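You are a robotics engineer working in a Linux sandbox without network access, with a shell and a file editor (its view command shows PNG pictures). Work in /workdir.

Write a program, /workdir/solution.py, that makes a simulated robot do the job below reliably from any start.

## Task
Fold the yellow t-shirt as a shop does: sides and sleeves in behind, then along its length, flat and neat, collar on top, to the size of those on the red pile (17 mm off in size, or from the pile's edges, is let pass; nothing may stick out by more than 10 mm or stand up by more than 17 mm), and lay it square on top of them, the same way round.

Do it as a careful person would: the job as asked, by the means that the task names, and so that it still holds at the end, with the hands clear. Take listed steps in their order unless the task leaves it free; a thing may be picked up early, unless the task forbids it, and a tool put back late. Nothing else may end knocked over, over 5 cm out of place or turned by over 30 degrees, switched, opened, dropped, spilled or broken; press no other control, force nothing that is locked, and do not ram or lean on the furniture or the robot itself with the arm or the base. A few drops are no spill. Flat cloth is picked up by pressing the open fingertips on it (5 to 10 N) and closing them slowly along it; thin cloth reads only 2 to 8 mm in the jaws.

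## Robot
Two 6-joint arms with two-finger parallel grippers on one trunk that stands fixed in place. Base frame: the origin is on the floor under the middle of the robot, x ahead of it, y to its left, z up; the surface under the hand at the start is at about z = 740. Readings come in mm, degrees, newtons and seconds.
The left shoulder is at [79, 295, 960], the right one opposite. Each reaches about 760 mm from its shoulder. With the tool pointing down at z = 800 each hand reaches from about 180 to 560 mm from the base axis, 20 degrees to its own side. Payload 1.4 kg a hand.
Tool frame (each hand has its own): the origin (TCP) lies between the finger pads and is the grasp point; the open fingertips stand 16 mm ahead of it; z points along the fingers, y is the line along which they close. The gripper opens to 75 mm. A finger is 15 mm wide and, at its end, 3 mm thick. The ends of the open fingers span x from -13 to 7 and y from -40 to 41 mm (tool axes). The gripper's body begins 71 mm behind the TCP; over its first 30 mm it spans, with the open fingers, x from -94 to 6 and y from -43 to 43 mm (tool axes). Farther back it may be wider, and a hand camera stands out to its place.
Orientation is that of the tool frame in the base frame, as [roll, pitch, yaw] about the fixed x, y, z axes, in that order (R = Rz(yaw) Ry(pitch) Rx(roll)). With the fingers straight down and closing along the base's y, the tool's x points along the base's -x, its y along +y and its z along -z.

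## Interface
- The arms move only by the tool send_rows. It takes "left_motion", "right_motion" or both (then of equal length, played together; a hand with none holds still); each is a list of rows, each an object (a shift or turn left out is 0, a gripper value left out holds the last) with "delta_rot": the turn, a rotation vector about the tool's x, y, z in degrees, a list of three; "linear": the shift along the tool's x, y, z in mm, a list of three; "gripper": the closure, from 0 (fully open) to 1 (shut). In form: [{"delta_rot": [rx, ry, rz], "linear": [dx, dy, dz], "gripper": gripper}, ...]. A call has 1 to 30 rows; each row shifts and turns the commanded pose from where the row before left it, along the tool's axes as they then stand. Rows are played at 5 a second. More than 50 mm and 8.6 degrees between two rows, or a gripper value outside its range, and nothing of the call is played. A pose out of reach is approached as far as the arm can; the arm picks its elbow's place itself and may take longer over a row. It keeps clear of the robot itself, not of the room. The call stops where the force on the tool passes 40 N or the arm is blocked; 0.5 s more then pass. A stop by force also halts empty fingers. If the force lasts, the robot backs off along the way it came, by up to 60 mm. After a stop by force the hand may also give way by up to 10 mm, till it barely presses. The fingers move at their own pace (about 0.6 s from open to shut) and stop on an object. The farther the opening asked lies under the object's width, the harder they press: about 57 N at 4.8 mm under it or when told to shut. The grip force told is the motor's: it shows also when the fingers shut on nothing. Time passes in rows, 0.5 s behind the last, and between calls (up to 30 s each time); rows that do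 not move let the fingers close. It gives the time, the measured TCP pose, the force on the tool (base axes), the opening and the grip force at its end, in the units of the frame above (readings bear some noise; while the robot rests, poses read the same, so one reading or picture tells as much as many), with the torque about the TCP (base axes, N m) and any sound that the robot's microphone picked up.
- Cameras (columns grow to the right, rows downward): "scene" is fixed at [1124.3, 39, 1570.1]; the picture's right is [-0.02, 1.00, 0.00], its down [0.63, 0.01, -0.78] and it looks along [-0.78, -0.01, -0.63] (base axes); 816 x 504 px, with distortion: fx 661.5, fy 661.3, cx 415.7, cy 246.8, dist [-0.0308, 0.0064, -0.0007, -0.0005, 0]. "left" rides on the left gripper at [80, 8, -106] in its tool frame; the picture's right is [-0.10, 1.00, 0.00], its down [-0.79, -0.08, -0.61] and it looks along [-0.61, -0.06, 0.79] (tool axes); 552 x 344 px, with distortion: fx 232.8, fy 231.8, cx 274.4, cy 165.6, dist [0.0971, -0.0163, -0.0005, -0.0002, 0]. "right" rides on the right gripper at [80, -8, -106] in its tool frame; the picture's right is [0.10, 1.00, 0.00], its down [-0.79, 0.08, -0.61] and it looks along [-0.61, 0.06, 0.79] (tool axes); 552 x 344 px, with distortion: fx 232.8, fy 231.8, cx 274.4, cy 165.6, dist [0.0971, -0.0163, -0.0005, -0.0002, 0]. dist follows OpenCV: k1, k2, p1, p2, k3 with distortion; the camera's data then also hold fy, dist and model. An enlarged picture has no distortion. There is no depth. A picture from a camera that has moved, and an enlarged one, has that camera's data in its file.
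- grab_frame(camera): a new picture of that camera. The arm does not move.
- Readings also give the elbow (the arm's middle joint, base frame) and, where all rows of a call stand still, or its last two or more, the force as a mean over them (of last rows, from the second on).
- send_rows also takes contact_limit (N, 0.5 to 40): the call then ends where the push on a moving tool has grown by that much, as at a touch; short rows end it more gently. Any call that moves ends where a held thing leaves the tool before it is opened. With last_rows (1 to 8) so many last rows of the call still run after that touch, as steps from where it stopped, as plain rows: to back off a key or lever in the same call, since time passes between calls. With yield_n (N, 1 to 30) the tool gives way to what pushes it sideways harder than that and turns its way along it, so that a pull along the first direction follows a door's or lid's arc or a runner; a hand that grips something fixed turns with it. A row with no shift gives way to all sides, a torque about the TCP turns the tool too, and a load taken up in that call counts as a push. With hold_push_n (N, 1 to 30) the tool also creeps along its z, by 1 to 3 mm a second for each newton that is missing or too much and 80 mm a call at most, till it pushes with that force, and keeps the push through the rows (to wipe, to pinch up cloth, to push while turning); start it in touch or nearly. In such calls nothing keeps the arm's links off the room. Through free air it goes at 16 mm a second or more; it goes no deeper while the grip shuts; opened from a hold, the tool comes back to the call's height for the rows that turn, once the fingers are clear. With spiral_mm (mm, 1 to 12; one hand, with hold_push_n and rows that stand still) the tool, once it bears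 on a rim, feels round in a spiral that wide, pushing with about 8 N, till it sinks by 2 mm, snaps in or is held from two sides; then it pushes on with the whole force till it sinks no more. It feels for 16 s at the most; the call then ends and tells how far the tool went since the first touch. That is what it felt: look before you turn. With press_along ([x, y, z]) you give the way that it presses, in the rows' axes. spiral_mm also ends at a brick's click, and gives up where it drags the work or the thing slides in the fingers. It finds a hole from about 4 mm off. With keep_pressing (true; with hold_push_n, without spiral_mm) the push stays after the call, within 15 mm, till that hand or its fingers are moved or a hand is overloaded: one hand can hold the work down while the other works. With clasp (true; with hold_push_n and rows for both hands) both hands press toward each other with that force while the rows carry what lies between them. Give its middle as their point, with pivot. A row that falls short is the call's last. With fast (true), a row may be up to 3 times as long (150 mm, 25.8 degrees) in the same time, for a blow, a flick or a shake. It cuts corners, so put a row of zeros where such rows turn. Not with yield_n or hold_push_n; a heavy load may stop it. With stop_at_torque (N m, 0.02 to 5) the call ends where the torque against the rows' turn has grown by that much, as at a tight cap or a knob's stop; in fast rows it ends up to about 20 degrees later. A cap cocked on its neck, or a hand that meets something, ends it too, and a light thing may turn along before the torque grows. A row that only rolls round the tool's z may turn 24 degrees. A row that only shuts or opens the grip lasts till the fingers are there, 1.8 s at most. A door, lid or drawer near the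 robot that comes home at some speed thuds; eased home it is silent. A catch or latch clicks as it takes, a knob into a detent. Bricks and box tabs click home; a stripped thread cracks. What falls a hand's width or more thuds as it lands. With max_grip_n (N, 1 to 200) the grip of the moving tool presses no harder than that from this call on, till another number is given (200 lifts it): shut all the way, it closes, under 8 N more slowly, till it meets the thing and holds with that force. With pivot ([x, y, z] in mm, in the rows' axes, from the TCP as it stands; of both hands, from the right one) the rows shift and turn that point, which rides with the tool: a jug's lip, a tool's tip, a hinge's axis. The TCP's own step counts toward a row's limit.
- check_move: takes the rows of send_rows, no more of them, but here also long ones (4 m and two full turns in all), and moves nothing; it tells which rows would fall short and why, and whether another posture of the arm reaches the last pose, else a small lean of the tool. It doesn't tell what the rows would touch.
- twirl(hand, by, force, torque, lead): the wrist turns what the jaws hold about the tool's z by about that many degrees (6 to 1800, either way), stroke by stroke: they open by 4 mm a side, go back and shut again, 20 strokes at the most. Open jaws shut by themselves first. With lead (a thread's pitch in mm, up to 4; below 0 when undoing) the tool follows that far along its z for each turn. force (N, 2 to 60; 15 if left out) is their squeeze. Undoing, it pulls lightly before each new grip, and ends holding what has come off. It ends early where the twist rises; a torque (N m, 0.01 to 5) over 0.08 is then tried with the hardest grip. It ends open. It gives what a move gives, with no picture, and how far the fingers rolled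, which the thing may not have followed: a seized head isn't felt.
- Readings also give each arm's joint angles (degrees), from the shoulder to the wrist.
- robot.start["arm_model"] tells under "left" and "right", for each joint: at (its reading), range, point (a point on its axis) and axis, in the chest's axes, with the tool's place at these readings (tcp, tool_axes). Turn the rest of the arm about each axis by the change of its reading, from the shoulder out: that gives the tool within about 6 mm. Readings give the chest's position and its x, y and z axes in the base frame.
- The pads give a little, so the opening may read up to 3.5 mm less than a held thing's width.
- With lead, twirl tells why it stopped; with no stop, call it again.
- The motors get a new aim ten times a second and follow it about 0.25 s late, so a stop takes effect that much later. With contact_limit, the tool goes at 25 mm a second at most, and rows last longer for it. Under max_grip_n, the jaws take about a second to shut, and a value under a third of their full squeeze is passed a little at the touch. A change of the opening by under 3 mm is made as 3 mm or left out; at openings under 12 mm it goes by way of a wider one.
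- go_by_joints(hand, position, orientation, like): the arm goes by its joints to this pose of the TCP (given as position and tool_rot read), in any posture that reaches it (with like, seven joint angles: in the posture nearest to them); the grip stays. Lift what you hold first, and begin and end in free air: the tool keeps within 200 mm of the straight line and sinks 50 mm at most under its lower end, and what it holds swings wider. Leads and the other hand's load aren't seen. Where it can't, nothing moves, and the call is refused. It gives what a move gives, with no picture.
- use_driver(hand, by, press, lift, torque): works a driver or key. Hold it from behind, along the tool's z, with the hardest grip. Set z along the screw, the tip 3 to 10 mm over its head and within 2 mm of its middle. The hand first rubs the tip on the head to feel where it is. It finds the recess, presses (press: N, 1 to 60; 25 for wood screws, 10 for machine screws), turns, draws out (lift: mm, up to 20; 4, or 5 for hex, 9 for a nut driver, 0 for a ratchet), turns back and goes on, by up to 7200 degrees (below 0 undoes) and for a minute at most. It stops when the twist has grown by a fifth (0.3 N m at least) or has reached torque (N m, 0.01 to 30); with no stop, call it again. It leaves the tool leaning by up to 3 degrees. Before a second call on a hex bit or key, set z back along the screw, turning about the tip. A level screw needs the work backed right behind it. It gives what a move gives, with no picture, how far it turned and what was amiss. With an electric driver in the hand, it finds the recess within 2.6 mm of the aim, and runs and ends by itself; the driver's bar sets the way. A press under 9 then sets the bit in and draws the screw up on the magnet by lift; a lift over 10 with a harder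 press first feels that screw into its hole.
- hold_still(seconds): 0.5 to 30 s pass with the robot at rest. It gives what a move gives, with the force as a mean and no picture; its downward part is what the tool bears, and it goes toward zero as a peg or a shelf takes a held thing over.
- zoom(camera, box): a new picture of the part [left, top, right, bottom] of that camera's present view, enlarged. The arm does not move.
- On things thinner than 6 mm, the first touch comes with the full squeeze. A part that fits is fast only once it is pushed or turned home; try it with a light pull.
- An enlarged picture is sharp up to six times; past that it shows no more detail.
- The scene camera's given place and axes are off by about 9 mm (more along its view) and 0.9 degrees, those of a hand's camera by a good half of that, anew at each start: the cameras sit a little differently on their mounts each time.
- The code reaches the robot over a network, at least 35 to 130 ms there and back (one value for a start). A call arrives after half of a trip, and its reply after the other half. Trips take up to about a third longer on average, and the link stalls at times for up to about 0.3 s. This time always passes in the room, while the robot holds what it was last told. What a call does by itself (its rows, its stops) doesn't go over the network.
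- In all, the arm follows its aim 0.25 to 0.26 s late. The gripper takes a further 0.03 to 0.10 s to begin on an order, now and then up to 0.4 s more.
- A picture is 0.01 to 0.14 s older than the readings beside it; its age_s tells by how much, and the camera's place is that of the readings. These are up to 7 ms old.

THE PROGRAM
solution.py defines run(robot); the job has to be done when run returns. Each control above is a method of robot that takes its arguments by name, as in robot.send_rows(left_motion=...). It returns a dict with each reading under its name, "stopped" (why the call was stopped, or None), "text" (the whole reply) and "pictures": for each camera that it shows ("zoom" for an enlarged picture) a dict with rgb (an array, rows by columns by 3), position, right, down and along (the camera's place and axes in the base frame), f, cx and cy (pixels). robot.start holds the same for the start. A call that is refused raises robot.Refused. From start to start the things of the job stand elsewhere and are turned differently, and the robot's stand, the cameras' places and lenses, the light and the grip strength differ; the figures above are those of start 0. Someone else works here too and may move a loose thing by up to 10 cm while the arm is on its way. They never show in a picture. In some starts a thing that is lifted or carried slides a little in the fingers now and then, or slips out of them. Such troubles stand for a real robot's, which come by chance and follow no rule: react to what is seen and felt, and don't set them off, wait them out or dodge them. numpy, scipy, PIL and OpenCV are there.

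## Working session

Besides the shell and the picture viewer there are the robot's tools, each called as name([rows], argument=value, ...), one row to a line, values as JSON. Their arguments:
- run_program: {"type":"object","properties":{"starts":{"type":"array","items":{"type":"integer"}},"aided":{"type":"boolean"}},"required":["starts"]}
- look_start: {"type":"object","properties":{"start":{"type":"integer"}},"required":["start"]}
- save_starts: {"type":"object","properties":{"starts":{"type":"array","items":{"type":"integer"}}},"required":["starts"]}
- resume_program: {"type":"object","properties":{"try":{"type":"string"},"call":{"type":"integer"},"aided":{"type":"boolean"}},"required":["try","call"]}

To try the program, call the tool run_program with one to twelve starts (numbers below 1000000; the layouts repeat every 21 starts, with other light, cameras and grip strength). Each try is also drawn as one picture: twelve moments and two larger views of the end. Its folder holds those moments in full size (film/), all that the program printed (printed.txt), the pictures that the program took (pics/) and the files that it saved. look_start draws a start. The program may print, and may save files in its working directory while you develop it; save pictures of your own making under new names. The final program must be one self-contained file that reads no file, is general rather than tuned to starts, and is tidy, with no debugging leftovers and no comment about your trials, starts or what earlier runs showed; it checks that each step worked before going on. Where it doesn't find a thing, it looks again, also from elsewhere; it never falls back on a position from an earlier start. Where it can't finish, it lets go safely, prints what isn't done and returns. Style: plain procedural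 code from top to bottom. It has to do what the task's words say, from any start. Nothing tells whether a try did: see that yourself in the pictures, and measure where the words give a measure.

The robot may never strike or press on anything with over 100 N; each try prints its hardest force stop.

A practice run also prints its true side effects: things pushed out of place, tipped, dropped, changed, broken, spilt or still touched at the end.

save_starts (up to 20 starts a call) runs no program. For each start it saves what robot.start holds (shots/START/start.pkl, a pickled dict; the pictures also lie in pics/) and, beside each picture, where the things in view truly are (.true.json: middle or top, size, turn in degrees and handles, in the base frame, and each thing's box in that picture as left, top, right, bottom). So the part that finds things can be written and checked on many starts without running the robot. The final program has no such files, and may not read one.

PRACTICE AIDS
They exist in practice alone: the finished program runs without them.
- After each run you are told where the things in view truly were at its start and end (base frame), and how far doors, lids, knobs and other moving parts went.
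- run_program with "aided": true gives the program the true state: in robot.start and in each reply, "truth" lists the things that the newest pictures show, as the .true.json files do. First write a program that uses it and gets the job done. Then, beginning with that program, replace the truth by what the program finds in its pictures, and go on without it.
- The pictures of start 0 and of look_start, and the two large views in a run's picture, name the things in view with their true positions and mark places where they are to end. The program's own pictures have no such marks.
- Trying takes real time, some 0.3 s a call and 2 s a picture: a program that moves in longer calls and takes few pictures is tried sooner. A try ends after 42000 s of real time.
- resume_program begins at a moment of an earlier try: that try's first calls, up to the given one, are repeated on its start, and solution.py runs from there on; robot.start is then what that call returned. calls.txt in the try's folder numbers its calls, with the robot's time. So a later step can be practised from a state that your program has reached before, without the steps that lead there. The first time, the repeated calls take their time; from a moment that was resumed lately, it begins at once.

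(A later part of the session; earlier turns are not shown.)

```bash
cd /workdir/dev; cat parts/p3_hands.py
```

```text
# ---------------------------------------------------------------- where the hands can work

UNFIT = 100.0                                            # the strain of a posture that can't be taken
EASY = 9.0                                               # the most strain for a move that has to be exact


def off_box(points, low, high):
    """Distance from points to a box, below 0 inside."""
    outside = np.maximum(low - points, points - high)
    return length(np.maximum(outside, 0)) + np.minimum(outside.max(-1), 0)


def off_pile(bot, points):
    return off_box(from_table(bot.pile.pose, points), -bot.pile.size / 2, bot.pile.size / 2)


def off_platform(points):
    return off_box(points, PLATFORM[0, :2], PLATFORM[1, :2])


def lying_room(bot, points):
    """How far points lie inside the part of the table that is free and can be seen."""
    return np.minimum(np.minimum(table_room(bot, points) + 10, off_pile(bot, points) - 10), off_platform(points) + 20)


def pinching_room(bot, hand, points, jaws=None):
    """How far points lie inside the part of the table where a hand can pinch, with its jaws near a bearing if one is given."""
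    way = points - bot.arms[hand].root[:2]
    reach = 662 if jaws is None else 545 + 1.3 * np.minimum(np.abs(wrap(bearing(way) - jaws, 180)) + 25, 90)
    return np.min([reach - length(way), off_platform(points) - 40, table_room(bot, points) - 20, off_pile(bot, points) - 35], 0)


def laying_room(bot, hand, points):
    """How far points lie inside the part of the table where a hand can put cloth down."""
    radius = length(points - bot.arms[hand].root[:2])
    return np.min([720 - radius, off_platform(points) - 40, off_pile(bot, points) - 35], 0)


def lifting_room(bot, hand, tips):
    return np.minimum(765 - length(tips - bot.arms[hand].root), length(tips[..., :2] - bot.arms[hand].root[:2]) - 190)


def pair_room(bot, places):
    """Roughly the room between the arms with their hands at these places, by hand; below 0 where they meet or cross."""
    rooms = []
    for hand in HANDS:
        root = bot.arms[hand].root[:2]
        way, other = places[hand] - root, places[OTHER[hand]] - root
        along = np.clip((other * way).sum(-1) / length(way) ** 2, 0, 1)[..., None]
        behind = SIDE[hand] * wrap(bearing(other) - bearing(way)) > 0
        rooms.append(np.where(behind, -1, 1) * length(other - along * way))
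    return np.where(np.maximum(*rooms) > 0, np.abs(rooms).min(0), -50) - 115


def ease(*rooms):
    """One figure for several margins, each given for a few points: the less, the easier."""
    return sum((np.exp(-np.maximum(room, 0) / 25) + np.maximum(-room, 0) / 4).sum(tuple(range(1, room.ndim))) for room in rooms)


def pinching_cost(bot, hands, poses, grips, jaws):
    """How hard it is for two hands to pinch at once; the grips and the bearing of the jaws are given in the frame of each pose."""
    places = dict(zip(hands, np.moveaxis(placed(poses, grips), 1, 0)))
    return ease(pair_room(bot, places),
                *(pinching_room(bot, hand, places[hand], None if jaws is None else poses[:, 2] + jaws) for hand in hands))


def all_poses(bot):
    """Places on the table near the arms, each with every bearing."""
    poses = np.mgrid[0:860:20, -840:841:20, 0:360:7.5].reshape(3, -1).T
    return poses[(table_room(bot, poses[:, :2]) > 0) & (np.max([laying_room(bot, hand, poses[:, :2]) for hand in HANDS], 0) > -20)]


def best_few(poses, cost, count):
    """Indices of the cheapest poses that differ clearly from each other."""
    chosen = []
    for i in np.argsort(cost)[:600]:
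        if all(length(poses[i, :2] - poses[j, :2]) + 3 * abs(wrap(poses[i, 2] - poses[j, 2])) > 45 for j in chosen):
            chosen.append(i)
    return chosen[:count]


# ---------------------------------------------------------------- postures for a move

PINCH_LEANS = np.array([-35.0, -25, -15, 0, 10, 20, 28, 35, 40, 44])
# Ways to hold a hand that carries cloth: its lean away from the shoulder, its lean sideways and its roll.
STANCES = np.array(list(itertools.product(range(-30, 121, 15), range(-60, 61, 20), range(-120, 121, 15))), float)


def crowding(gap):
    return 3 * np.exp(-np.maximum(gap, 0) / 15) + (gap < 7) * (UNFIT - gap / 3)


def strain(bot, hand, q, others=None):
    """How ill postures suit an arm, by the room left to its joints and around its links."""
    arm = bot.arms[hand]
    balls = arm_balls(arm, q)
    gap = room_around(balls, np.where(off_pile(bot, balls[..., :2]) < BALL_RADII, bot.pile.top, bot.table_z))
    if others is not None:
        gap = np.minimum(gap, room_between(balls, others) - 16)
    room = joint_room(arm, q)
    return 3 * np.exp(-np.maximum(room, 0) / 7) + (room < 2) * (UNFIT - room) + crowding(gap)


def touching_postures(bot, hand, places, jaws, leans):
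    """Postures with both fingertips on a level at these places, the jaws along these bearings."""
    tips = places + 7 * np.abs(np.sin(np.radians(leans)))[..., None] * [0, 0, 1]
    q = joints_for(bot.arms[hand], tips, pointing_down(jaws + 90, leans))
    return q, 0.5 * (leans / 40) ** 2 + 0.3 * (q[..., 5] / 90) ** 2


def stance_tools(arm, tips, stances):
    lean, sideways, roll = np.moveaxis(stances, -1, 0)
    return turn(2, bearing(tips - arm.root)) @ (turn(1, 180 - lean) @ turn(0, sideways) @ turn(2, roll))


def turn_about_vertical(tools, first):
    m = tools @ first.T
    return np.degrees(np.arctan2(m[..., 1, 0] - m[..., 0, 1], m[..., 0, 0] + m[..., 1, 1]))


def plan_hand(bot, hand, tips, jaws, turns, slack, others):
    """Postures that pinch at the first of these places of the tip and go through the rest, and how far they miss what is wanted.

    The jaws should close along the bearing `jaws`, and then turn by `turns`. The two figures in `slack` tell
    by how many degrees each may be missed. Near the table the fingers should point down.
    """
    arm = bot.arms[hand]
    heights = tips[:, 2] - tips[[0, -1], 2].max()
    slacks = slack[1] * (1 + np.maximum(heights, 0) / 150)
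    miss, leans = (x.ravel() for x in np.meshgrid(np.arange(0, 360, 10.0), PINCH_LEANS))
    q, cost = touching_postures(bot, hand, tips[0], jaws + miss, leans)
    rolls = q[:, 5:] + SIDE[hand] * (turns - wrap(bearing(tips - arm.root) - bearing(tips[0] - arm.root)))
    misses = (wrap(miss, 180) / slack[0]) ** 2
    best = np.argmin(cost + misses + strain(bot, hand, q, None if others is None else others[0])
                     + (np.maximum(np.abs(rolls) - 100, 0) / slacks).max(1) ** 2)
    start, first = q[best], tip_pose(arm, q[best])[1]

    tips, others = tips[1:], None if others is None else others[1:]
    tools = stance_tools(arm, tips[:, None], STANCES)
    q = joints_for(arm, tips[:, None], tools)
    costs = (strain(bot, hand, q, None if others is None else others[:, None])
             + tools[..., 2, 2] * (0.4 + 2.5 * np.exp(-np.maximum(heights[1:, None], 0) / 60))
             + (wrap(turn_about_vertical(tools, first) - turns[1:, None]) / slacks[1:, None]) ** 2)
    kept = np.argsort(costs, 1)[:, :200]
    total, last, links = np.zeros(1), start[None], []
    for postures, cost, keep in zip(q, costs, kept):
        steps = total + (((postures[keep, None] - last) / 30) ** 2).sum(-1)
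        links.append(steps.argmin(1))
        total, last = steps.min(1) + cost[keep], postures[keep]
    chosen = [total.argmin()]
    for link in links[:0:-1]:
        chosen.insert(0, link[chosen[0]])
    stances = STANCES[kept[np.arange(len(tips)), chosen]]
    rough, smooth = (joints_for(arm, tips, stance_tools(arm, tips, s))
                     for s in (stances, ndimage.gaussian_filter1d(stances, 0.8, axis=0, mode="nearest")))
    path = np.vstack([start, np.where(strain(bot, hand, smooth, others)[:, None] < UNFIT - 3, smooth, rough)])
    twisted = wrap(turn_about_vertical(tip_pose(arm, path[-1])[1], first) - turns[-1])
    return path, misses[best] + 0.5 * (twisted / slack[1]) ** 2


def plan_move(bot, tracks, jaws, turns, slack, combs=None):
    """A move for one or two hands: each pinches at the start of its track, carries along it, opens and combs on.

    `tracks`, `jaws` and `combs` are given by hand; see plan_hand for the rest.
    """
    tracks = {hand: np.vstack([track, track[-1] + np.outer([0.5, 1], combs[hand] if combs else np.zeros(3))])
              for hand, track in tracks.items()}
    count = len(next(iter(tracks.values())))
    turns = np.r_[turns, [turns[-1]] * 2]
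    balls = {hand: None if hand in tracks else arm_balls(bot.arms[hand], np.tile(PARKED, (count, 1))) for hand in HANDS}
    paths, misses = {}, {}
    for hand in list(tracks) * len(tracks):
        paths[hand], misses[hand] = plan_hand(bot, hand, tracks[hand], jaws[hand], turns, slack, balls[OTHER[hand]])
        balls[hand] = arm_balls(bot.arms[hand], paths[hand])
    total = sum(misses[hand] + strain(bot, hand, paths[hand], balls[OTHER[hand]]).max() for hand in paths)
    return SimpleNamespace(paths=paths, strain=total, opening=36.0, speeds=220.0, follows=np.zeros((2, 2)), trim=None)


def easiest(moves):
    return min(moves, key=lambda move: move.strain)


def shifted(bot, hand, q, shift):
    tip, tool = tip_pose(bot.arms[hand], q)
    return joints_for(bot.arms[hand], tip + shift, tool)


def backed_off(bot, postures, heights):
    """For each hand's posture the postures that raise it by these heights, drawn back along its fingers as far as the arms need."""
    options, costs, balls = {}, {}, {}
    share = np.linspace(0, 1, 5)[:, None, None]
    for hand in HANDS:
        options[hand], costs[hand] = PARKED[None, None], np.zeros(1)
        if hand in postures:
            fingers = tip_pose(bot.arms[hand], postures[hand])[1][:, 2]
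            ways = (1 - share) * [0, 0, 1] + share * fingers / min(fingers[2], -0.6)
            options[hand] = shifted(bot, hand, postures[hand], np.array(heights, float)[:, None] * ways)
            costs[hand] = strain(bot, hand, options[hand]).mean(1) + share.ravel()
        balls[hand] = arm_balls(bot.arms[hand], options[hand])
    total = costs["left"][:, None] + costs["right"] + crowding(room_between(balls["left"][:, None], balls["right"]) - 16).mean(-1)
    best = dict(zip(HANDS, np.unravel_index(total.argmin(), total.shape)))
    return {hand: list(options[hand][best[hand]]) for hand in postures}


# ---------------------------------------------------------------- pinching and carrying

PINCH_FORCE = 7.0


def holding(bot, hand):
    return 0.8 < bot.reply[hand + "_gripper_width"] < 25


def come_down(bot, paths, heights, opening):
    """Bring the hands above the starts of their paths; a hand with none goes out of the way.

    Gives the postures at these heights through which they go on down, or None if they didn't get there.
    """
    ways = backed_off(bot, {hand: path[0] for hand, path in paths.items()}, (120, *heights))
    for _ in range(2):
        arrived = travel(bot, {hand: ways[hand][0] if hand in ways else PARKED for hand in HANDS}, opening)
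        regain_aim(bot)
        if arrived:
            return {hand: way[1:] for hand, way in ways.items()}


def pinch(bot, move):
    """Press the open fingertips on the cloth and close them slowly. Tells whether all hands hold cloth."""
    ways = come_down(bot, move.paths, (30, 4), move.opening)
    if not ways:
        return False
    for hand, path in move.paths.items():
        ways[hand] += [pushing(bot.arms[hand], path[0], [0, 0, -force]) for force in PINCH_FORCE + 0.15 * np.arange(-3, 4)]
    return (play(bot, ways, [None] * 4 + [*between(move.opening, 13, 3), 0], np.r_[260, [130] * 8])
            and all(holding(bot, hand) for hand in ways))


def let_go(bot, combs):
    """Open the fingers, comb on through the postures given for each hand, and lift the hands off the cloth."""
    regain_aim(bot)
    paths = {hand: [shifted(bot, hand, joints_aimed(bot, hand), [0, 0, z]) for z in (0.5, 0)] + list(comb) for hand, comb in combs.items()}
    lifts = backed_off(bot, {hand: path[-1] for hand, path in paths.items()}, (25, 75, 140))
    slow = max(len(path) for path in paths.values()) + 1
    play(bot, {hand: paths[hand] + lifts[hand] for hand in paths}, [32], np.r_[[140] * slow, 300, 450])


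def onto_marks(bot, marks):
    """The shifts that bring the hands to their marks."""
    return {hand: np.clip(mark - tip_now(bot, hand), -15, 15) for hand, mark in marks.items()}


def carry_out(bot, move):
    """Pinch, carry and let go. Tells whether the cloth stayed in the fingers all the way.

    Where a hand has pinched a little off its mark, its track ends off by the matrix `move.follows` times as much.
    Before the hands let go, `move.trim(bot, marks)`, if given, tells how they still have to shift.
    """
    dev_move(bot, move)  #DEV
    if not pinch(bot, move):
        dev_note(bot, "missed", move)  #DEV
        let_go(bot, {hand: [] for hand in move.paths})
        return False
    dev_note(bot, "got", move)  #DEV
    paths = {}
    for hand, path in move.paths.items():
        off = (tip_now(bot, hand) - tip_pose(bot.arms[hand], path[0])[0])[:2]
        paths[hand] = shifted(bot, hand, path[1:], at_height(between(off, move.follows @ off, len(path) - 1), 0))
    marks = {hand: tip_pose(bot.arms[hand], path[-3])[0] for hand, path in paths.items()}
    done = (play(bot, {hand: path[:-2] for hand, path in paths.items()}, speed=move.speeds)
            and all(holding(bot, hand) for hand in paths))
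    dev_note(bot, "laid" if done else "lost", move)  #DEV
    if not done and any(holding(bot, hand) for hand in paths):
        regain_aim(bot)
        reached = sum(length(tip_pose(bot.arms[hand], path[:-3])[0] - tip_now(bot, hand)) for hand, path in paths.items()).argmin()
        play(bot, {hand: path[reached + 1:-2] for hand, path in paths.items()})
    for _ in range(2 if done and move.trim else 0):
        shifts = move.trim(bot, marks)
        dev_say("   trim", shifts, {h: tip_now(bot, h) - m for h, m in marks.items()})  #DEV
        trimmed = {hand: shifted(bot, hand, path[-3:], shifts[hand]) for hand, path in paths.items()}
        balls = [arm_balls(bot.arms[hand], trimmed.get(hand, PARKED)) for hand in HANDS]
        if max(length(shift) for shift in shifts.values()) < 6 or room_between(*balls).min() < 12:
            break
        paths = trimmed
        if not play(bot, {hand: path[:1] for hand, path in paths.items()}, speed=110):
            break
    dev_trimmed(bot, move, marks, done)  #DEV
    let_go(bot, {hand: path[-2:] if done else [] for hand, path in paths.items()})
    return done


# ---------------------------------------------------------------- sliding the shirt to where the arms can work

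SLIDE_FORCE = 3.0


def sliding_postures(bot, hand, track, angles):
    """A few ways, each with its strain, to keep the open fingertips on cloth that moves along a track and turns by these angles."""
    leans = np.arange(-35, 51, 2.5)
    jaws = np.arange(0, 360, 15.0)[:, None, None] + angles[:, None]
    q, cost = touching_postures(bot, hand, at_height(track[:, None], bot.table_z + 4), jaws, leans)
    cost = cost + strain(bot, hand, q)
    pick = np.round(ndimage.gaussian_filter1d(cost.argmin(2).astype(float), 0.8, axis=1, mode="nearest")).astype(int)
    q, cost = np.take_along_axis(q, pick[..., None, None], 2)[:, :, 0], np.take_along_axis(cost, pick[..., None], 2)[..., 0]
    cost = cost.max(1) + UNFIT * (np.abs(np.diff(q, axis=1)).max((1, 2)) > 60)
    return [(cost[i], q[i]) for i in np.argsort(cost)[:6]]


def places_to_press(bot, shirt, poses):
    """Choices of hands and of points in the shirt's frame by which it can be drawn through these poses, each with a cost."""
    cloth = from_table(poses[0], shirt.points[::150])
    if np.ptp(cloth, axis=0).max() < 300:
        middle = to_table(poses[-1], cloth.mean(0))
        return [((hand,), from_table(poses[-1], [middle + offset * unit(bot.arms[hand].root[:2] - middle)]), offset / 20)
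                for offset in (0, 40) for hand in HANDS]
    points = np.mgrid[-450:450:25, -250:251:25].reshape(2, -1).T.astype(float)
    points = points[map_value(shirt.distance, to_table(poses[0], points)) < -48]
    left, right = (x.ravel() for x in np.indices((len(points),) * 2))
    tracks = np.moveaxis(placed(poses, points), 1, 0)
    ways = unit(from_table(poses[0], to_table(poses[1], cloth)) - cloth)
    pushed = np.maximum(((cloth - points[:, None]) * ways).sum(-1), 0) + 0.4 * length(cloth - points[:, None])
    cost = (np.minimum(pushed[left], pushed[right]) ** 2).mean(1) / 70 ** 2 + (220 / (length(points[left] - points[right]) + 1)) ** 4
    cost += 3 * (ease(pinching_room(bot, "left", tracks) - 25)[left] + ease(pinching_room(bot, "right", tracks) - 25)[right]
                 + ease(pair_room(bot, {"left": tracks[left], "right": tracks[right]}) - 15)) / len(poses)
    return [(HANDS, points[[left[i], right[i]]], (cost[i] - cost.min()) / 2) for i in np.argsort(cost)[:40:10]]


def plan_slide(bot, shirt, pose, goal, swing):
    """The move that presses on the shirt and slides it to a goal, while its middle goes straight and it turns by `swing`."""
    middle = from_table(pose, shirt.points.mean(0))
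    first, last = moved(pose, *middle), np.r_[to_table(goal, middle), pose[2] + swing]
    poses = moved(np.linspace(first, last, int(max(length(last[:2] - first[:2]) / 35, abs(swing) / 9, 2)) + 2), *-middle)
    rooms = lying_room(bot, placed(poses, from_table(pose, shirt.outline[::8]))).min(1)
    best = SimpleNamespace(strain=np.inf)
    if rooms.min() < min(rooms[0], rooms[-1], 0) - 8:
        return best
    for hands, points, extra in places_to_press(bot, shirt, poses):
        tracks = np.moveaxis(placed(poses, points), 1, 0)
        for choice in itertools.product(*(sliding_postures(bot, hand, track, poses[:, 2]) for hand, track in zip(hands, tracks))):
            paths = {hand: q for hand, (_, q) in zip(hands, choice)}
            gap = room_between(*(arm_balls(bot.arms[hand], paths.get(hand, PARKED)) for hand in HANDS)).min()
            total = extra + sum(cost for cost, _ in choice) + crowding(gap - 16)
            if total < best.strain:
                best = SimpleNamespace(strain=total, paths=paths, goal=poses[-1])
        if best.strain < 2.5:
            break
    return best


def slide(bot, move):
    dev_move(bot, move)  #DEV
    ways = come_down(bot, move.paths, (40, 12), FULL_OPENING)
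    if not ways:
        return
    for hand, q in move.paths.items():
        ahead = unit(np.gradient(tip_pose(bot.arms[hand], q)[0] * [1, 1, 0], axis=0))
        ahead[0] = 0
        ways[hand] += list(pushing(bot.arms[hand], q, SLIDE_FORCE * (0.5 * ahead[:, None] - [0, 0, 1])))
    play(bot, ways, speed=np.r_[260, 130, 130, [200] * (len(q) - 1)])
    dev_note(bot, "slid", move)  #DEV
    regain_aim(bot)
    play(bot, backed_off(bot, {hand: joints_now(bot, hand) for hand in ways}, (1, 30, 110)), speed=np.array([200, 200, 400]))


def make_way(bot, shirt, pose, cost_at, plan_at, present):
    """Slide the shirt toward a pose at which the next move is easy, and give the pose that it should then have.

    `cost_at` tells roughly how hard that move is at many poses, and `plan_at` plans it at one; `present` is its strain as things are.
    """
    middle = from_table(pose, shirt.points.mean(0))
    rim = cv2.approxPolyDP(cv2.convexHull(from_table(pose, shirt.outline).astype(np.float32)), 10, True)[:, 0]
    rim = np.vstack([rim, (rim + np.roll(rim, 1, 0)) / 2])
    middles = all_poses(bot)
    goals = moved(middles, *-middle)
    rooms = lying_room(bot, placed(goals, rim)).min(1)
    middles, goals, rooms = (x[rooms > -15] for x in (middles, goals, rooms))
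    cost = (cost_at(goals) + ease(rooms) + length(middles[:, :2] - shirt.points.mean(0)) / 250
            + np.abs(wrap(goals[:, 2] - pose[2])) / 60
            + ease(np.max([715 - length(middles[:, :2] - bot.arms[hand].root[:2]) for hand in HANDS], 0)))
    goals = goals[best_few(middles, cost, 6)]
    strains = np.array([plan_at(goal).strain for goal in goals])
    goals = goals[(strains < max(EASY - 2, strains.min() + 1)) & (strains < max(EASY - 2, present - 4))]
    for share, goal in itertools.product((1, 0.7, 0.45, 0.25), goals):
        swing = wrap(goal[2] - pose[2])
        for swing in [swing, swing - 360 * np.sign(swing)][:1 + (abs(swing) > 140)]:
            partway = np.r_[(1 - share) * to_table(pose, middle) + share * to_table(goal, middle), pose[2] + share * swing]
            move = plan_slide(bot, shirt, pose, moved(partway, *-middle), share * swing)
            if move.strain < 7:
                dev_say("make way", pose, "->", goal, "share", share)  #DEV
                slide(bot, move)
                return move.goal
    return None
```

```bash
cd /workdir/dev; cat parts/p4_spread.py
```

```text
# ---------------------------------------------------------------- spreading the shirt

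LONGEST_HANG = 520.0


def way_up(first, top, level, hang, count=6):
    """Places through which a hand lifts cloth till it hangs free above `top`, and the share of the way."""
    share = np.linspace(0, 1, count + 1)
    heights = first[2] + 30 + (level + hang + 15 - first[2] - 30) * (1 - (1 - share) ** 1.3)
    return np.vstack([first, at_height(first[:2] + (top - first[:2]) * share[:, None] ** 1.3, heights)]), np.r_[0, share]


def way_down(lay, level, hang, run):
    """Places through which a hand lays hanging cloth out behind it; it draws the cloth at first and ends steeply."""
    share = np.array([0.87, 0.72, 0.56, 0.4, 0.26, 0.13, 0.05, 0])
    return at_height(lay[:2] - run * share[:, None] ** 1.35 * heading(lay[2]), level + 15 + hang * share)


def plan_draw_out(bot, grip, jaws):
    """The move that lifts the shirt at one grip and lays it out in a line, so that its lowest point trails."""
    lays = all_poses(bot)
    lying = [[-x, y] for x in (120, 300, 470) for y in (-90, 90)]
    lays = lays[lying_room(bot, placed(lays, lying)).min(1) > -60]
    tops = moved(lays, -LONGEST_HANG)[:, :2]
    common = ease(lying_room(bot, placed(lays, lying)), off_platform(tops) - 30) + length(tops - grip) / 1500
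    for ends in ([[0, 0], [-410, 40]], [[0, 0], [-480, -40]]):
        common += np.min([pinching_cost(bot, hands, lays, ends, None) for hands in (HANDS, HANDS[::-1])], 0) / 2
    options = []
    for hand in HANDS:
        cost = common + ease(laying_room(bot, hand, lays[:, :2]), pinching_room(bot, hand, grip[None]),
                             lifting_room(bot, hand, at_height(tops, bot.table_z + LONGEST_HANG + 15)))
        options += [(cost[i], hand, lays[i], tops[i]) for i in best_few(lays, cost, 3)]
    for _, hand, lay, top in sorted(options, key=lambda option: option[0]):
        track = np.vstack([way_up(at_height(grip, bot.table_z), top, bot.table_z, LONGEST_HANG)[0],
                           way_down(lay, bot.table_z, LONGEST_HANG, LONGEST_HANG)])
        move = plan_move(bot, {hand: track}, {hand: jaws}, np.zeros(len(track)), (50, 1000))
        if move.strain < UNFIT - 3:
            move.kind, move.lay, move.lying = "line", lay, to_table(lay, lying + [[20, 0], [-LONGEST_HANG, 0]])
            move.speeds = np.r_[150, [480] * 6, [400] * 5, [260] * 3]
            return move


def swing_to(hands, apart, lays, side):
    """How far the line between two hands turns, without their crossing, from the bearing `apart` to its place in each lay."""
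    ahead = 90 * SIDE[hands[0]]
    return wrap(lays[..., 2] + 90 * side - ahead) - wrap(apart - ahead)


def laying_cost(bot, hands, lays, side, cloth):
    """How hard it is for two hands to lay hanging cloth out, the first hand ending on this side (1 left) of each lay."""
    ends, tops = (dict(zip(hands, np.moveaxis(placed(lays, mirrored([x, side * cloth.span / 2])), 1, 0))) for x in (0, -cloth.run))
    cost = ease(pair_room(bot, ends), pair_room(bot, tops))
    for hand in hands:
        cost += ease(710 - length(ends[hand] - bot.arms[hand].root[:2]), off_platform(ends[hand]) - 40, off_platform(tops[hand]) - 15,
                     lifting_room(bot, hand, at_height(tops[hand], bot.table_z + cloth.hang + 15)) + 10)
    return cost


def plan_lay(bot, hands, grips, jaws, lay, side, cloth):
    """The move that lifts cloth at two grips and lays it out."""
    apart = grips[0] - grips[1]
    swing = swing_to(hands, bearing(apart), lay, side)
    up, share = way_up(at_height(grips.mean(0), bot.table_z), moved(lay, -cloth.run)[:2], bot.table_z, cloth.hang)
    middles = np.vstack([up, way_down(lay, bot.table_z, cloth.hang, cloth.run)])
    share = np.r_[share, np.ones(len(middles) - len(share))]
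    spans = length(apart) + (cloth.span - length(apart)) * share
    halves = at_height(heading(bearing(apart) + swing * share) * spans[:, None] / 2, 0)
    move = plan_move(bot, dict(zip(hands, (middles + halves, middles - halves))), dict(zip(hands, jaws)), swing * share,
                     cloth.slack, dict.fromkeys(hands, np.r_[cloth.comb * heading(lay[2]), 0]))
    move.lay, move.speeds = lay, np.r_[150, [min(cloth.hang + 60, 380)] * (len(middles) - 5), [200] * 3]
    return move


def plan_spread(bot, kind, grips, jaws, cloth, lying, wanted):
    """The best move that lifts the shirt at two grips, stretches it and lays it out behind the hands; None if there is none.

    `lying` are points of the cloth in the frame of a lay in which the first grip ends on the left.
    `wanted(lays, side)` gives the further cost of each lay in which the first grip ends on that side.
    """
    options = []
    for side in (1, -1):
        lays = all_poses(bot)
        rooms = lying_room(bot, placed(lays, np.vstack([lying * [1, side], mirrored([-cloth.run, 120])])))
        lays, rooms = lays[rooms.min(1) > -50], rooms[rooms.min(1) > -50]
        common = ease(rooms) + wanted(lays, side)
        for hands in (HANDS, HANDS[::-1]):
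            cost = (common + laying_cost(bot, hands, lays, side, cloth) + pinching_cost(bot, hands, np.zeros((1, 3)), grips, None)
                    + 0.5 * (swing_to(hands, bearing(grips[0] - grips[1]), lays, side) / 120) ** 2)
            options += [(cost[i], hands, side, lays[i]) for i in best_few(lays, cost, 4)]
    best = None
    for cost, hands, side, lay in sorted(options, key=lambda option: option[0])[:8]:
        if best and best.cost < cost + 1.5:
            break
        move = plan_lay(bot, hands, grips, jaws, lay, side, cloth)
        move.kind, move.cost, move.lying = kind, cost + move.strain / 3, to_table(lay, lying * [1, side])
        if move.strain < UNFIT - 3 and (best is None or move.cost < best.cost):
            best = move
    return best


def regrip_cost(bot, poses, grips, jaws=None):
    return np.min([pinching_cost(bot, hands, poses, grips, jaws) for hands in (HANDS, HANDS[::-1])], 0)


def plan_by_ends(bot, shirt, ends):
    """Spread a shirt that lies in a line by its two ends; if the first is a cuff, the shoulders come to trail."""
    grips, jaws = zip(*(grip_at_tip(shirt, end) for end in ends))
    cloth = SimpleNamespace(span=max(length(grips[0] - grips[1]) + 30, 450), hang=320, run=335, slack=(50, 70), comb=0)
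    lying = np.vstack([mirrored(point) for point in ((10, 250), (-160, 200), (-310, 140))])

    def wanted(lays, side):
        return sum(regrip_cost(bot, lays, [[-175, way * 165], [-280, -way * 90]]) for way in (1, -1)) / 2

    return plan_spread(bot, "ends", np.array(grips), jaws, cloth, lying, wanted)


def shoulder_grips(shirt, pose, farthest):
    """Two places just inside the shoulders, as far from the collar as both run on unfolded, and that distance."""
    steps, facing = np.arange(7, farthest // 4 + 3), outward(shirt.outline, 4)
    runs = [(length(shirt.outline - to_table(pose, [0, side * 53])).argmin() + side * steps) % len(facing) for side in (1, -1)]
    unfolded = np.all([np.abs(side * wrap(facing[run] - pose[2]) - 33) < 32 for side, run in zip((1, -1), runs)], 0)
    last = max(np.cumprod(unfolded).sum() - 3, 0)
    return np.array([shirt.outline[run[last]] - 14 * heading(facing[run[last]]) for run in runs]), 4.0 * steps[last]


def plan_by_shoulders(bot, shirt, pose, face_up, lays_done):
    """Lay the shirt out flat by its shoulders, if possible face down and where it is easily folded."""
    grips, distance = shoulder_grips(shirt, pose, dev_farthest(80 if face_up else 108, face_up))  #DEV
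    x, y = -13 - 0.42 * distance, 47 + 0.9 * distance
    dev_say("shoulders at", x, y, from_table(pose, grips))  #DEV
    cloth = SimpleNamespace(span=max(2 * y, length(grips[0] - grips[1])) + 8, hang=SHIRT_LENGTH + x, run=SHIRT_LENGTH + x + 45,
                            slack=(35, 30), comb=25)

    def wanted(lays, side):
        if face_up == (side < 0):
            return folding_cost(bot, moved(lays, -x))
        return 8 + 8 * lays_done + regrip_cost(bot, lays, mirrored([0, 125]), 0)

    return plan_spread(bot, "shoulders", grips, [pose[2]] * 2, cloth, LYING_RIM - [x, 0], wanted)


def plan_by_hem(bot, shirt, pose):
    """Lay the shirt out by the corners of its hem, so that the shoulders come to trail."""
    grips = grips_near(shirt, pose, mirrored(HEM_CORNER), 13)
    cloth = SimpleNamespace(span=max(length(grips[0] - grips[1]), 280) + 10, hang=415, run=450, slack=(45, 45), comb=25)
    lying = np.vstack([mirrored(point) for point in ((15, 155), (-130, 160), (-270, 220), (-350, 170), (-420, 60))])
    return plan_spread(bot, "hem", to_table(pose, grips), [pose[2]] * 2, cloth, lying,
                       lambda lays, side: regrip_cost(bot, lays, mirrored([-370, 125]), 0))


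def plan_line(bot, shirt, last):
    """The move that draws the shirt out by a cuff, or else by the sharpest tip that a hand can reach."""
    out_of_reach = np.maximum(25 - np.max([pinching_room(bot, hand, shirt.outline) for hand in HANDS], 0), 0)
    cost = cloth_around(shirt, 40) + out_of_reach / 100
    if last and last.kind == "line":
        cost += 0.001 * from_table(last.lay, shirt.outline)[:, 0]
    else:
        cuff = to_table(match_rim(shirt, CUFF_RIM)[0], HALF_SHIRT[5:7])
        cost += 0.004 * length(shirt.outline[:, None] - cuff).min(1)
    return plan_draw_out(bot, *grip_at_tip(shirt, shirt.outline[cost.argmin()]))


def flat_pose(shirt, pose, part, leeway):
    """The pose of a shirt near the given one if this part of its body and shoulders lies flat; else None."""
    pose, _ = match_rim(shirt, BODY_RIM & part, pose[2] + np.arange(-36, 37, 3.0))
    gaps = rim_gaps(shirt, pose)[0]
    dev_say("flat?", pose, "gaps body %.0f yoke %.0f" % (gaps[part & BODY_RIM].max(), gaps[part & (RIM_X > -30)].max()))  #DEV
    return pose if gaps[part & (BODY_RIM | (RIM_X > -30))].max() < 15 + leeway else None


def sleeve_tip(shirt, pose, side):
    """The middle of the outermost part of a sleeve, in the shirt's frame."""
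    x, y = from_table(pose, shirt.points).T * [[1], [side]]
    reach = np.max(y, where=x > -270, initial=0)
    return np.array([np.mean(x[(x > -270) & (y > reach - 35)]), side * reach])


def ready_pose(shirt, yoke, leeway):
    """The pose of a shirt, with its neck at `yoke`, that lies flat enough to be folded; else None."""
    pose = flat_pose(shirt, yoke, True, leeway)
    if pose is None or length(pose[:2] - yoke[:2]) > 22 + leeway:
        return None
    dev_say("sleeves", [sleeve_tip(shirt, pose, side) for side in (1, -1)], "neck", from_table(pose, yoke[:2]))  #DEV
    return pose if min(side * sleeve_tip(shirt, pose, side)[1] for side in (1, -1)) > 172 - 2 * leeway else None


def spread(bot):
    """Work on the shirt till it lies flat and face down; gives it and its pose."""
    shirt, last, lays = find_shirt(bot, None, 8), None, []
    for _ in range(30):
        move, done = None, lays.count("shoulders")
        if len(shirt.points) * CELL ** 2 > 65000:
            yoke = find_yoke(shirt, moved(last.lay, -415)[:2] if last and last.kind == "hem" else None)
            if yoke is not None:
                face_up = shows_front(bot, shirt, yoke)
                pose = None if face_up else ready_pose(shirt, yoke, 3 * max(done - 1, 0))
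                if pose is not None:
                    return shirt, pose
                move = done < 4 and plan_by_shoulders(bot, shirt, yoke, face_up, done)
            if not move and done < 4 and lays[-2:] != ["hem"] * 2:
                hem = find_hem(shirt)
                move = hem is not None and plan_by_hem(bot, shirt, hem)
        if not move and last and last.kind == "line":
            along = from_table(last.lay, shirt.outline)[:, 0]
            move = np.ptp(along) > 360 and plan_by_ends(bot, shirt, [tip_near(shirt, shirt.outline[i], 25) for i in (along.argmax(), along.argmin())])
        move = move or plan_line(bot, shirt, last)
        if not move:
            raise GiveUp("the shirt is not spread out: no hand can lift it")
        last = move if carry_out(bot, move) else None
        lays = [] if move.kind == "line" else lays + [move.kind]
        shirt = find_shirt(bot, move.lying if last else np.vstack([move.lying, shirt.outline[::20]]))
    raise GiveUp("the shirt is not spread out")
```

```bash
cd /workdir/dev; cat parts/p5_fold.py parts/p6_pile.py parts/p7_run.py
```

```text
# ---------------------------------------------------------------- folding

FOLDED = np.array([224.0, 186.0])
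STRIP = np.array([SHIRT_LENGTH, FOLDED[1]])
SIDE_GRIPS = np.array([[-140.0, 190], [-420, 145]])       # about where a sleeve and the hem are pinched
SIDE_SLACK = np.array([48.0, 32])                        # so much of the flap goes into its bend, there
SHOULDER_GRIPS = mirrored([SHIRT_LENGTH / 2 - 32, 78])   # from the middle of the strip


def arc(start, end, level, last_height):
    """A flat arc that turns a flap over without pulling at the cloth that lies."""
    share = np.linspace(0, 1, 9)
    heights = last_height * share + (10 + 0.3 * length(end - start)) * np.sin(np.pi * share)
    return at_height(start + (end - start) * (1 - np.cos(np.pi * share[:, None])) / 2, level + heights)


def plan_pull(bot, pose, grips, ends, last_height, combs):
    """The move that pinches at two grips and turns the cloth over to these ends, all in the frame of a pose.

    Each of `combs` tells how far the opened fingers go on and up, to lay the flap's edge flat.
    """
    starts, ends = to_table(pose, grips), to_table(pose, ends)
    way = unit((ends - starts).mean(0))
    tracks = [arc(start, end, bot.table_z, last_height) for start, end in zip(starts, ends)]
    move = easiest(plan_move(bot, dict(zip(hands, tracks)), dict.fromkeys(hands, bearing(way)), np.zeros(len(tracks[0])), (30, 25),
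                             {hand: np.r_[on * way, up] for hand, (on, up) in zip(hands, combs)}) for hands in (HANDS, HANDS[::-1]))
    move.follows = np.eye(2) - 2 * np.outer(way, way)
    return move


def pull_cost(bot, poses, grips, ends):
    """Roughly how hard that move is at each of many poses."""
    way = unit(np.mean(ends - grips, 0))
    costs = []
    for hands in (HANDS, HANDS[::-1]):
        places = dict(zip(hands, np.moveaxis(placed(poses, ends + 20 * way), 1, 0)))
        costs.append(pinching_cost(bot, hands, poses, grips, bearing(way))
                     + ease(pair_room(bot, places), *(laying_room(bot, hand, places[hand]) for hand in hands)))
    return np.min(costs, 0)


def side_cost(bot, poses, side):
    ends = SIDE_GRIPS * [1, -1] + np.outer(FOLDED[1] + SIDE_SLACK - 15, [0, 1])
    return pull_cost(bot, poses, SIDE_GRIPS * [1, side], ends * [1, side])


def collar_ends(grips, strip_length):
    """Where grips at the shoulders of the strip, given from its middle, go when it is folded along its length."""
    return grips * [-1, 1] + [strip_length - 2 * (FOLDED[0] - 2), 0]


def pack_after(strips):
    """The poses of the pack that strips with their middles at these poses give."""
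    return moved(strips, SHIRT_LENGTH / 2 - 1.5 * FOLDED[0] - 5, 0, 180)


def length_cost(bot, strips):
    """Roughly how hard it is to fold strips at these poses along their length and to draw the pack onto the pile."""
    cost = pull_cost(bot, strips, SHOULDER_GRIPS, collar_ends(SHOULDER_GRIPS, SHIRT_LENGTH))
    packs = pack_after(strips)
    cost += ease(lying_room(bot, placed(packs, corners_of(FOLDED))))
    likely = (cost < 14) & (np.abs(wrap(packs[:, 2] - bot.pile.pose[2])) < 70)
    tows = np.full(len(strips), 30.0)
    tows[likely] = tow_cost(bot, packs[likely])
    return cost + tows


def strip_price(bot, poses):
    """What it adds to the work that the shirt lies at these poses when its sides are in; it can be slid, at a price."""
    return np.minimum(0.4 * length_cost(bot, moved(poses, -SHIRT_LENGTH / 2)), 2.5 + np.abs(wrap(poses[:, 2] - bot.pile.pose[2] - 180)) / 70)


def folding_cost(bot, poses):
    """How hard it is to fold a shirt that lies flat at these poses."""
    sides = [side_cost(bot, poses, side) for side in (1, -1)]
    return np.minimum(*sides) + 0.6 * np.minimum(np.maximum(*sides), 4) + strip_price(bot, poses)


def folded_edge(shirt, pose, side):
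    """The straight edge on one side of a shirt, as the pose of its point beside the collar."""
    x, y = from_table(pose, shirt.outline).T
    on_edge = (side * y > 20) & (x > 25 - SHIRT_LENGTH) & (x < -45)
    if on_edge.sum() > 40:
        slope, offset = np.polyfit(x[on_edge], y[on_edge], 1)
        dev_say("edge", side, "at collar %.0f hem %.0f" % (side * offset, side * (offset - 430 * slope)), "rough %.1f" % np.abs(y[on_edge] - slope * x[on_edge] - offset).max())  #DEV
        if np.std(y[on_edge] - slope * x[on_edge]) < 8 and abs(slope) < 0.1 and abs(side * (offset - 100 * slope) - FOLDED[1] / 2) < 25:
            return moved(pose, 0, offset, np.degrees(np.arctan(slope)))
    raise Spoilt("a side is not folded in straight")


def edge_beyond(bot, views, line, side):
    """By some views, how far an edge of the cloth that faces to one side lies beyond a line: at the hem and at the collar."""
    grid = np.moveaxis(np.mgrid[15 - SHIRT_LENGTH:-40:8, -45:75], 0, -1)
    places = at_height(to_table(line, grid * [1, side]), bot.table_z + 7).astype(np.float32)
    points = []
    for view in views:
        bare, yellow, _ = np.moveaxis(seen_at(bot, view, view.masks, places) > 127, -1, 0)
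        points.append(grid[:, :-14][yellow[:, :-14] & ~yellow[:, 1:-13] & bare[:, 6:-8] & bare[:, 14:]])
    x, y = np.vstack(points).T
    dev_edge(bot, side, x, y)  #DEV
    if len(x) < 8:
        return None
    return least_squares(lambda ends: np.r_[(np.interp(x, [-SHIRT_LENGTH, 0], ends) - y) / 5, np.diff(ends) / 15],
                         [np.median(y)] * 2, loss="cauchy").x


def onto_line(bot, marks, line, side, other_edge):
    """The shifts of the hands, still holding a side's flap, that roll its fold onto a line."""
    views = [snap(bot, hand) for hand in marks]
    beyond = edge_beyond(bot, views, line, side)
    if beyond is None:
        return {hand: mark - tip_now(bot, hand) - np.r_[12 * side * heading(line[2] + 90), 0] for hand, mark in marks.items()}
    opposite = None if other_edge is None else edge_beyond(bot, views, other_edge, -side)
    dev_say("   beyond", beyond, "opposite", opposite)  #DEV
    beyond = beyond + (0 if opposite is None else np.clip(opposite.mean(), -20, 20))
    pulls = {hand: 2 * np.interp(from_table(line, mark[:2])[0], [-SHIRT_LENGTH, 0], beyond) for hand, mark in marks.items()}
    return {hand: np.r_[-side * np.clip(pull, -20, 40) * heading(line[2] + 90), 0] for hand, pull in pulls.items()}


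def find_unfolded(bot, pose, folded_side):
    """Look at a shirt that should lie flat near a pose, but for one folded side (0 for none)."""
    shirt = find_shirt(bot, to_table(pose, SHIRT_CORNERS), 5)
    pose = flat_pose(shirt, pose, RIM_Y * folded_side < 55, 13)
    if pose is None:
        raise Spoilt("the shirt no longer lies flat")
    return shirt, pose


def find_folded(bot, pose, size, height):
    """Look at a shirt that should lie folded to about this size near a pose."""
    shirt = find_shirt(bot, to_table(pose, corners_of(size + 40)), height)
    pose, seen = measure_folded(shirt, pose[2])
    dev_folded(bot, shirt, pose, seen)  #DEV
    if np.abs(seen - size).max() > 45:
        raise Spoilt("the shirt is not folded to its size")
    return shirt, pose, seen


def try_move(bot, shirt, pose, cost_at, plan_at):
    """Do the move that `plan_at` plans, or else slide the shirt to where it is easier.

    Tells whether the move was done (None after a slide), and gives the pose at which the shirt is to be looked for.
    """
    move = plan_at(pose)
    dev_say("try at", pose, "strain %.1f" % move.strain, "rough %.1f" % cost_at(pose[None])[0])  #DEV
    if move.strain > EASY or cost_at(pose[None])[0] > EASY + 3:
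        goal = make_way(bot, shirt, pose, cost_at, plan_at, move.strain)
        if goal is not None:
            return None, goal
        if move.strain > 4 * EASY:
            raise Spoilt("the shirt is not folded: the arms can't reach round it")
    return carry_out(bot, move), pose


def fold_side(bot, shirt, pose, side, folded_side):
    """Fold one side in with its sleeve; gives the pose at which the shirt then lies."""
    misses = 0
    for _ in range(8):
        other_edge = folded_edge(shirt, pose, folded_side) if folded_side else None
        line = moved(other_edge, 0, side * FOLDED[1], side * 0.7) if folded_side else moved(pose, 0, side * FOLDED[1] / 2)
        grips = grips_near(shirt, pose, np.array([sleeve_tip(shirt, pose, side), HEM_CORNER * [1, side]]), 13 + 3 * misses)
        ends = from_table(pose, to_table(line, from_table(line, to_table(pose, grips)) * [1, -1] + np.outer(SIDE_SLACK, [0, side])))

        def cost_at(poses):
            return pull_cost(bot, poses, grips, ends) + (strip_price(bot, poses) if folded_side else 0.4 * np.minimum(side_cost(bot, poses, -side), 4))

        def plan_at(pose):
            move = plan_pull(bot, pose, grips, ends, 22, [(25, 8), (25, -3)])
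            move.kind, move.opening = "side", 26 + 5 * misses
            move.trim = lambda bot, marks: onto_line(bot, marks, line, side, other_edge)
            dev_line(line, side)  #DEV
            return move

        done, pose = try_move(bot, shirt, pose, cost_at, plan_at)
        if done:
            return pose
        misses += done is not None
        shirt, pose = find_unfolded(bot, pose, folded_side)
    raise Spoilt("a side is not folded in")


def fold_length(bot, pose):
    """Fold the collar end of the long strip, whose middle is near this pose, over its hem; gives the pose of the pack."""
    misses = 0
    for _ in range(8):
        shirt, pose, size = find_folded(bot, pose, STRIP, 7)
        grips = grips_near(shirt, pose, mirrored(size / 2 - [12, 0]), 15 + 3 * misses)

        def plan_at(pose):
            move = plan_pull(bot, pose, grips, collar_ends(grips, size[0]), 28, [(28, -6)] * 2)
            move.kind, move.opening, move.trim = "length", 32 + 4 * misses, onto_marks
            move.strain += min(tow_cost(bot, pack_after(pose[None]))[0], 30)
            return move

        done, pose = try_move(bot, shirt, pose, lambda poses: length_cost(bot, poses), plan_at)
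        if done:
            return pack_after(pose)
        misses += done is not None
    raise Spoilt("the shirt is not folded along its length")


def fold(bot, shirt, pose):
    """Fold a shirt that lies flat and face down; gives the pose of the pack, which has the collar on top."""
    first = min((1, -1), key=lambda side: side_cost(bot, pose[None], side)[0])
    pose = fold_side(bot, shirt, pose, first, 0)
    shirt, pose = find_unfolded(bot, pose, first)
    pose = fold_side(bot, shirt, pose, -first, first)
    return fold_length(bot, moved(pose, -SHIRT_LENGTH / 2))
# ---------------------------------------------------------------- onto the pile

TOW_LIFT = 90.0
# Places on the pack's rim by which it can be drawn, in halves of its size, each with a cost.
TOW_GRIPS = [([-1, 1], 0), ([-1, -1], 0), ([-1, 0], 2), ([-0.45, 1], 2.5), ([-0.45, -1], 2.5), ([0, 1], 3), ([0, -1], 3)]


def trailing(grip, skew, distance):
    """What is left of the angle between a pack that is drawn at a grip, like a trailer, and its straight way after some distance."""
    wheelbase = length(grip) + 90 ** 2 / length(grip)
    return 2 * np.degrees(np.arctan(np.tan(np.radians(wrap(skew)) / 2) * np.exp(-distance / wheelbase)))


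def tow_ways(bot, hand, poses, grip, fineness):
    """For a pack at each pose, the best bend in the way by which a hand draws it at `grip` onto the pile, and its cost."""
    last, end = bot.pile.pose[2] + bearing(grip), to_table(bot.pile.pose, grip)
    legs, steers = (x.ravel() for x in np.meshgrid(np.arange(210, 451, 40 / fineness), np.arange(-24, 25, 6 / fineness)))
    bends = end - legs[:, None] * heading(last + steers)
    common = (ease(730 - length(bends - bot.arms[hand].root[:2])) + ease(off_platform(bends) - 50) + ease(off_pile(bot, bends) + 10)
              + ease(720 - length(end - bot.arms[hand].root[:2])[None]) + legs / 500 + (steers / 15) ** 2)
    bends, legs, steers, common = (x[common <= max(8, common.min())] for x in (bends, legs, steers, common))
    starts = placed(poses, [grip])
    distance, way = length(bends - starts), bearing(bends - starts)
    skew = wrap(poses[:, 2:] + bearing(grip) - way)
    at_bend = way + trailing(grip, skew, distance)
    second_skew = wrap(at_bend - last - steers)
    error = steers + trailing(grip, second_skew, legs)
    middles = [(starts + bends) / 2 - length(grip) * heading(way + trailing(grip, skew, distance / 2)), bends - length(grip) * heading(at_bend)]
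    cost = (common + sum(ease(lying_room(bot, middle).ravel() - 90) for middle in middles).reshape(skew.shape)
            + ease(pinching_room(bot, hand, starts, poses[:, 2:] + bearing(grip)))[:, None]
            + (skew / 55) ** 4 * np.minimum(distance / 40, 1) + (second_skew / 35) ** 2 + distance / 500 + (error / (1 + 3 / fineness)) ** 2)
    return bends[cost.argmin(1)], cost.min(1)


def tow_cost(bot, poses):
    return np.min([tow_ways(bot, hand, poses, (FOLDED / 2 - 15) * place, 1)[1] + extra for hand in HANDS for place, extra in TOW_GRIPS], 0)


def plan_tow(bot, pose, hand, grip):
    """The move by which a hand draws the pack at a grip up onto the pile, its front lifted clear of the pile's edge."""
    (bend,), (cost,) = tow_ways(bot, hand, pose[None], grip, 4)
    start, first = to_table(pose, grip), pose[2] + bearing(grip)
    end = to_table(bot.pile.pose, grip - 4 * unit(grip))
    leg, total = length(end - bend), length(end - bend) + length(bend - start)
    lifts = TOW_LIFT * np.array([0.95, 0.7, 0.4, 0])
    to_go = np.r_[total, np.linspace(total - 10, 52, int(total / 45)), lifts ** 2 / (lifts + 130)]
    places = np.stack([np.interp(to_go, [0, leg, total], x) for x in zip(end, bend, start)], 1)
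    heights = np.interp(to_go, [52, 160, 300, 380], [bot.pile.top + TOW_LIFT, bot.pile.top + 63, bot.pile.top + 30, bot.table_z + 45])
    heights[:2], heights[-4:] = bot.table_z + np.array([0, 25]), bot.pile.top + 14 + 0.85 * lifts
    angles = [first]
    for step in np.diff(places, axis=0):
        skew = wrap(angles[-1] - bearing(step))
        angles.append(angles[-1] + trailing(grip, skew, length(step)) - skew)
    move = plan_move(bot, {hand: at_height(places, heights)}, {hand: first}, np.array(angles) - first, (25, 8))
    move.kind, move.strain, move.speeds, move.trim = "tow", move.strain + cost, 240, onto_marks
    move.follows = turn(2, bot.pile.pose[2] - pose[2])[:2, :2]
    move.dev = dict(grip=grip, bend=bend, cost=cost, skew=wrap(first - bearing(bend - start)), err=wrap(angles[-1] - bearing(grip) - bot.pile.pose[2]))  #DEV
    return move


def tow_onto_pile(bot, pose):
    for misses in range(4):
        shirt, pose, size = find_folded(bot, pose, FOLDED, 12)
        find_pile(bot, to_table(bot.pile.pose, corners_of(bot.pile.size + 40)))
        grips = grips_near(shirt, pose, np.array([size / 2 * place for place, _ in TOW_GRIPS]), 15 + 3 * misses)
        options = sorted((tow_ways(bot, hand, pose[None], grip, 4)[1][0] + extra, hand, i)
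                         for hand in HANDS for i, (grip, (_, extra)) in enumerate(zip(grips, TOW_GRIPS)))
        moves = [plan_tow(bot, pose, hand, grips[i]) for _, hand, i in options[:3]]
        move = moves[np.argmin([move.strain + TOW_GRIPS[i][1] for move, (_, _, i) in zip(moves, options)])]
        if move.strain > UNFIT - 3:
            break
        if carry_out(bot, move):
            return
    raise Spoilt("the folded shirt is not on the pile")


def plan_nudge(bot, shirt, pose, size):
    """The short pull at its rim that brings the pack most nearly square on the pile; None if none helps."""
    corners = corners_of(size)
    wanted = from_table(pose, to_table(bot.pile.pose, corners)) - corners
    pulls = np.mgrid[-70:71:2, -70:71:2].reshape(2, -1).T.astype(float)
    options = []
    places = np.array([place for place, _ in TOW_GRIPS] + [[0.5, 1], [0.5, -1], [0.75, 0]])
    for grip in grips_near(shirt, pose, size / 2 * places, 17):
        turns = (grip[0] * pulls[:, 1] - grip[1] * pulls[:, 0]) / (85 ** 2 + length(grip) ** 2)
        left = wanted - pulls[:, None] - turns[:, None, None] * ((corners - grip)[:, ::-1] * [-1, 1])
        errors = np.sqrt((left ** 2).sum(-1).mean(1)) + 1000 * (unit(pulls) @ unit(grip) < 0.2)
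        best = errors.argmin()
        options.append((errors[best] + 2 * (grip[0] > 70), grip, pulls[best], np.degrees(turns[best])))
    for error, grip, pull, swing in sorted(options, key=lambda option: option[0]):
        if error < 0.8 * np.sqrt((wanted ** 2).sum(1).mean()) and off_pile(bot, to_table(pose, grip)) < -10:
            start, end = to_table(pose, [grip, grip + pull])
            share = np.array([0, 0, 0.3, 0.7, 1, 1])
            track = at_height(start + share[:, None] * (end - start), bot.pile.top + np.array([0, 16, 24, 24, 20, 14]))
            move = easiest(plan_move(bot, {hand: track}, {hand: pose[2] + bearing(grip)}, swing * share, (35, 10)) for hand in HANDS)
            move.kind, move.follows, move.speeds, move.trim = "nudge", np.eye(2), 120, onto_marks
            dev_say("nudge", grip, pull, "swing %.1f" % swing, "left %.1f" % error, "strain %.1f" % move.strain)  #DEV
            if move.strain < 2 * EASY:
                return move


def square_on_pile(bot):
    """Nudge the pack till it lies square on the pile; gives by how much its edges are still off."""
    for attempt in range(4):
        shirt, pose, size = find_folded(bot, bot.pile.pose, FOLDED, 54)
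        off = np.abs(from_table(bot.pile.pose, to_table(pose, corners_of(size))) - corners_of(size)).max()
        dev_say("ON PILE", from_table(bot.pile.pose, pose[:2]), "turn %.1f" % wrap(pose[2] - bot.pile.pose[2]), "size", size, "off %.1f" % off)  #DEV
        move = off > 8 and attempt < 3 and plan_nudge(bot, shirt, pose, size)
        if not move:
            return off
        carry_out(bot, move)
# ---------------------------------------------------------------- the job

def do_job(bot):
    survey(bot)
    find_pile(bot)
    for _ in range(3):
        try:
            tow_onto_pile(bot, fold(bot, *spread(bot)))
            square_on_pile(bot)
            return
        except Spoilt as reason:
            dev_spoilt(bot, reason)  #DEV
            failure = reason
    raise failure


def run(robot):
    bot = wake(robot)
    try:
        do_job(bot)
    except GiveUp as reason:
        print("Not done:", reason)
    travel(bot, dict.fromkeys(HANDS, PARKED), FULL_OPENING)
```

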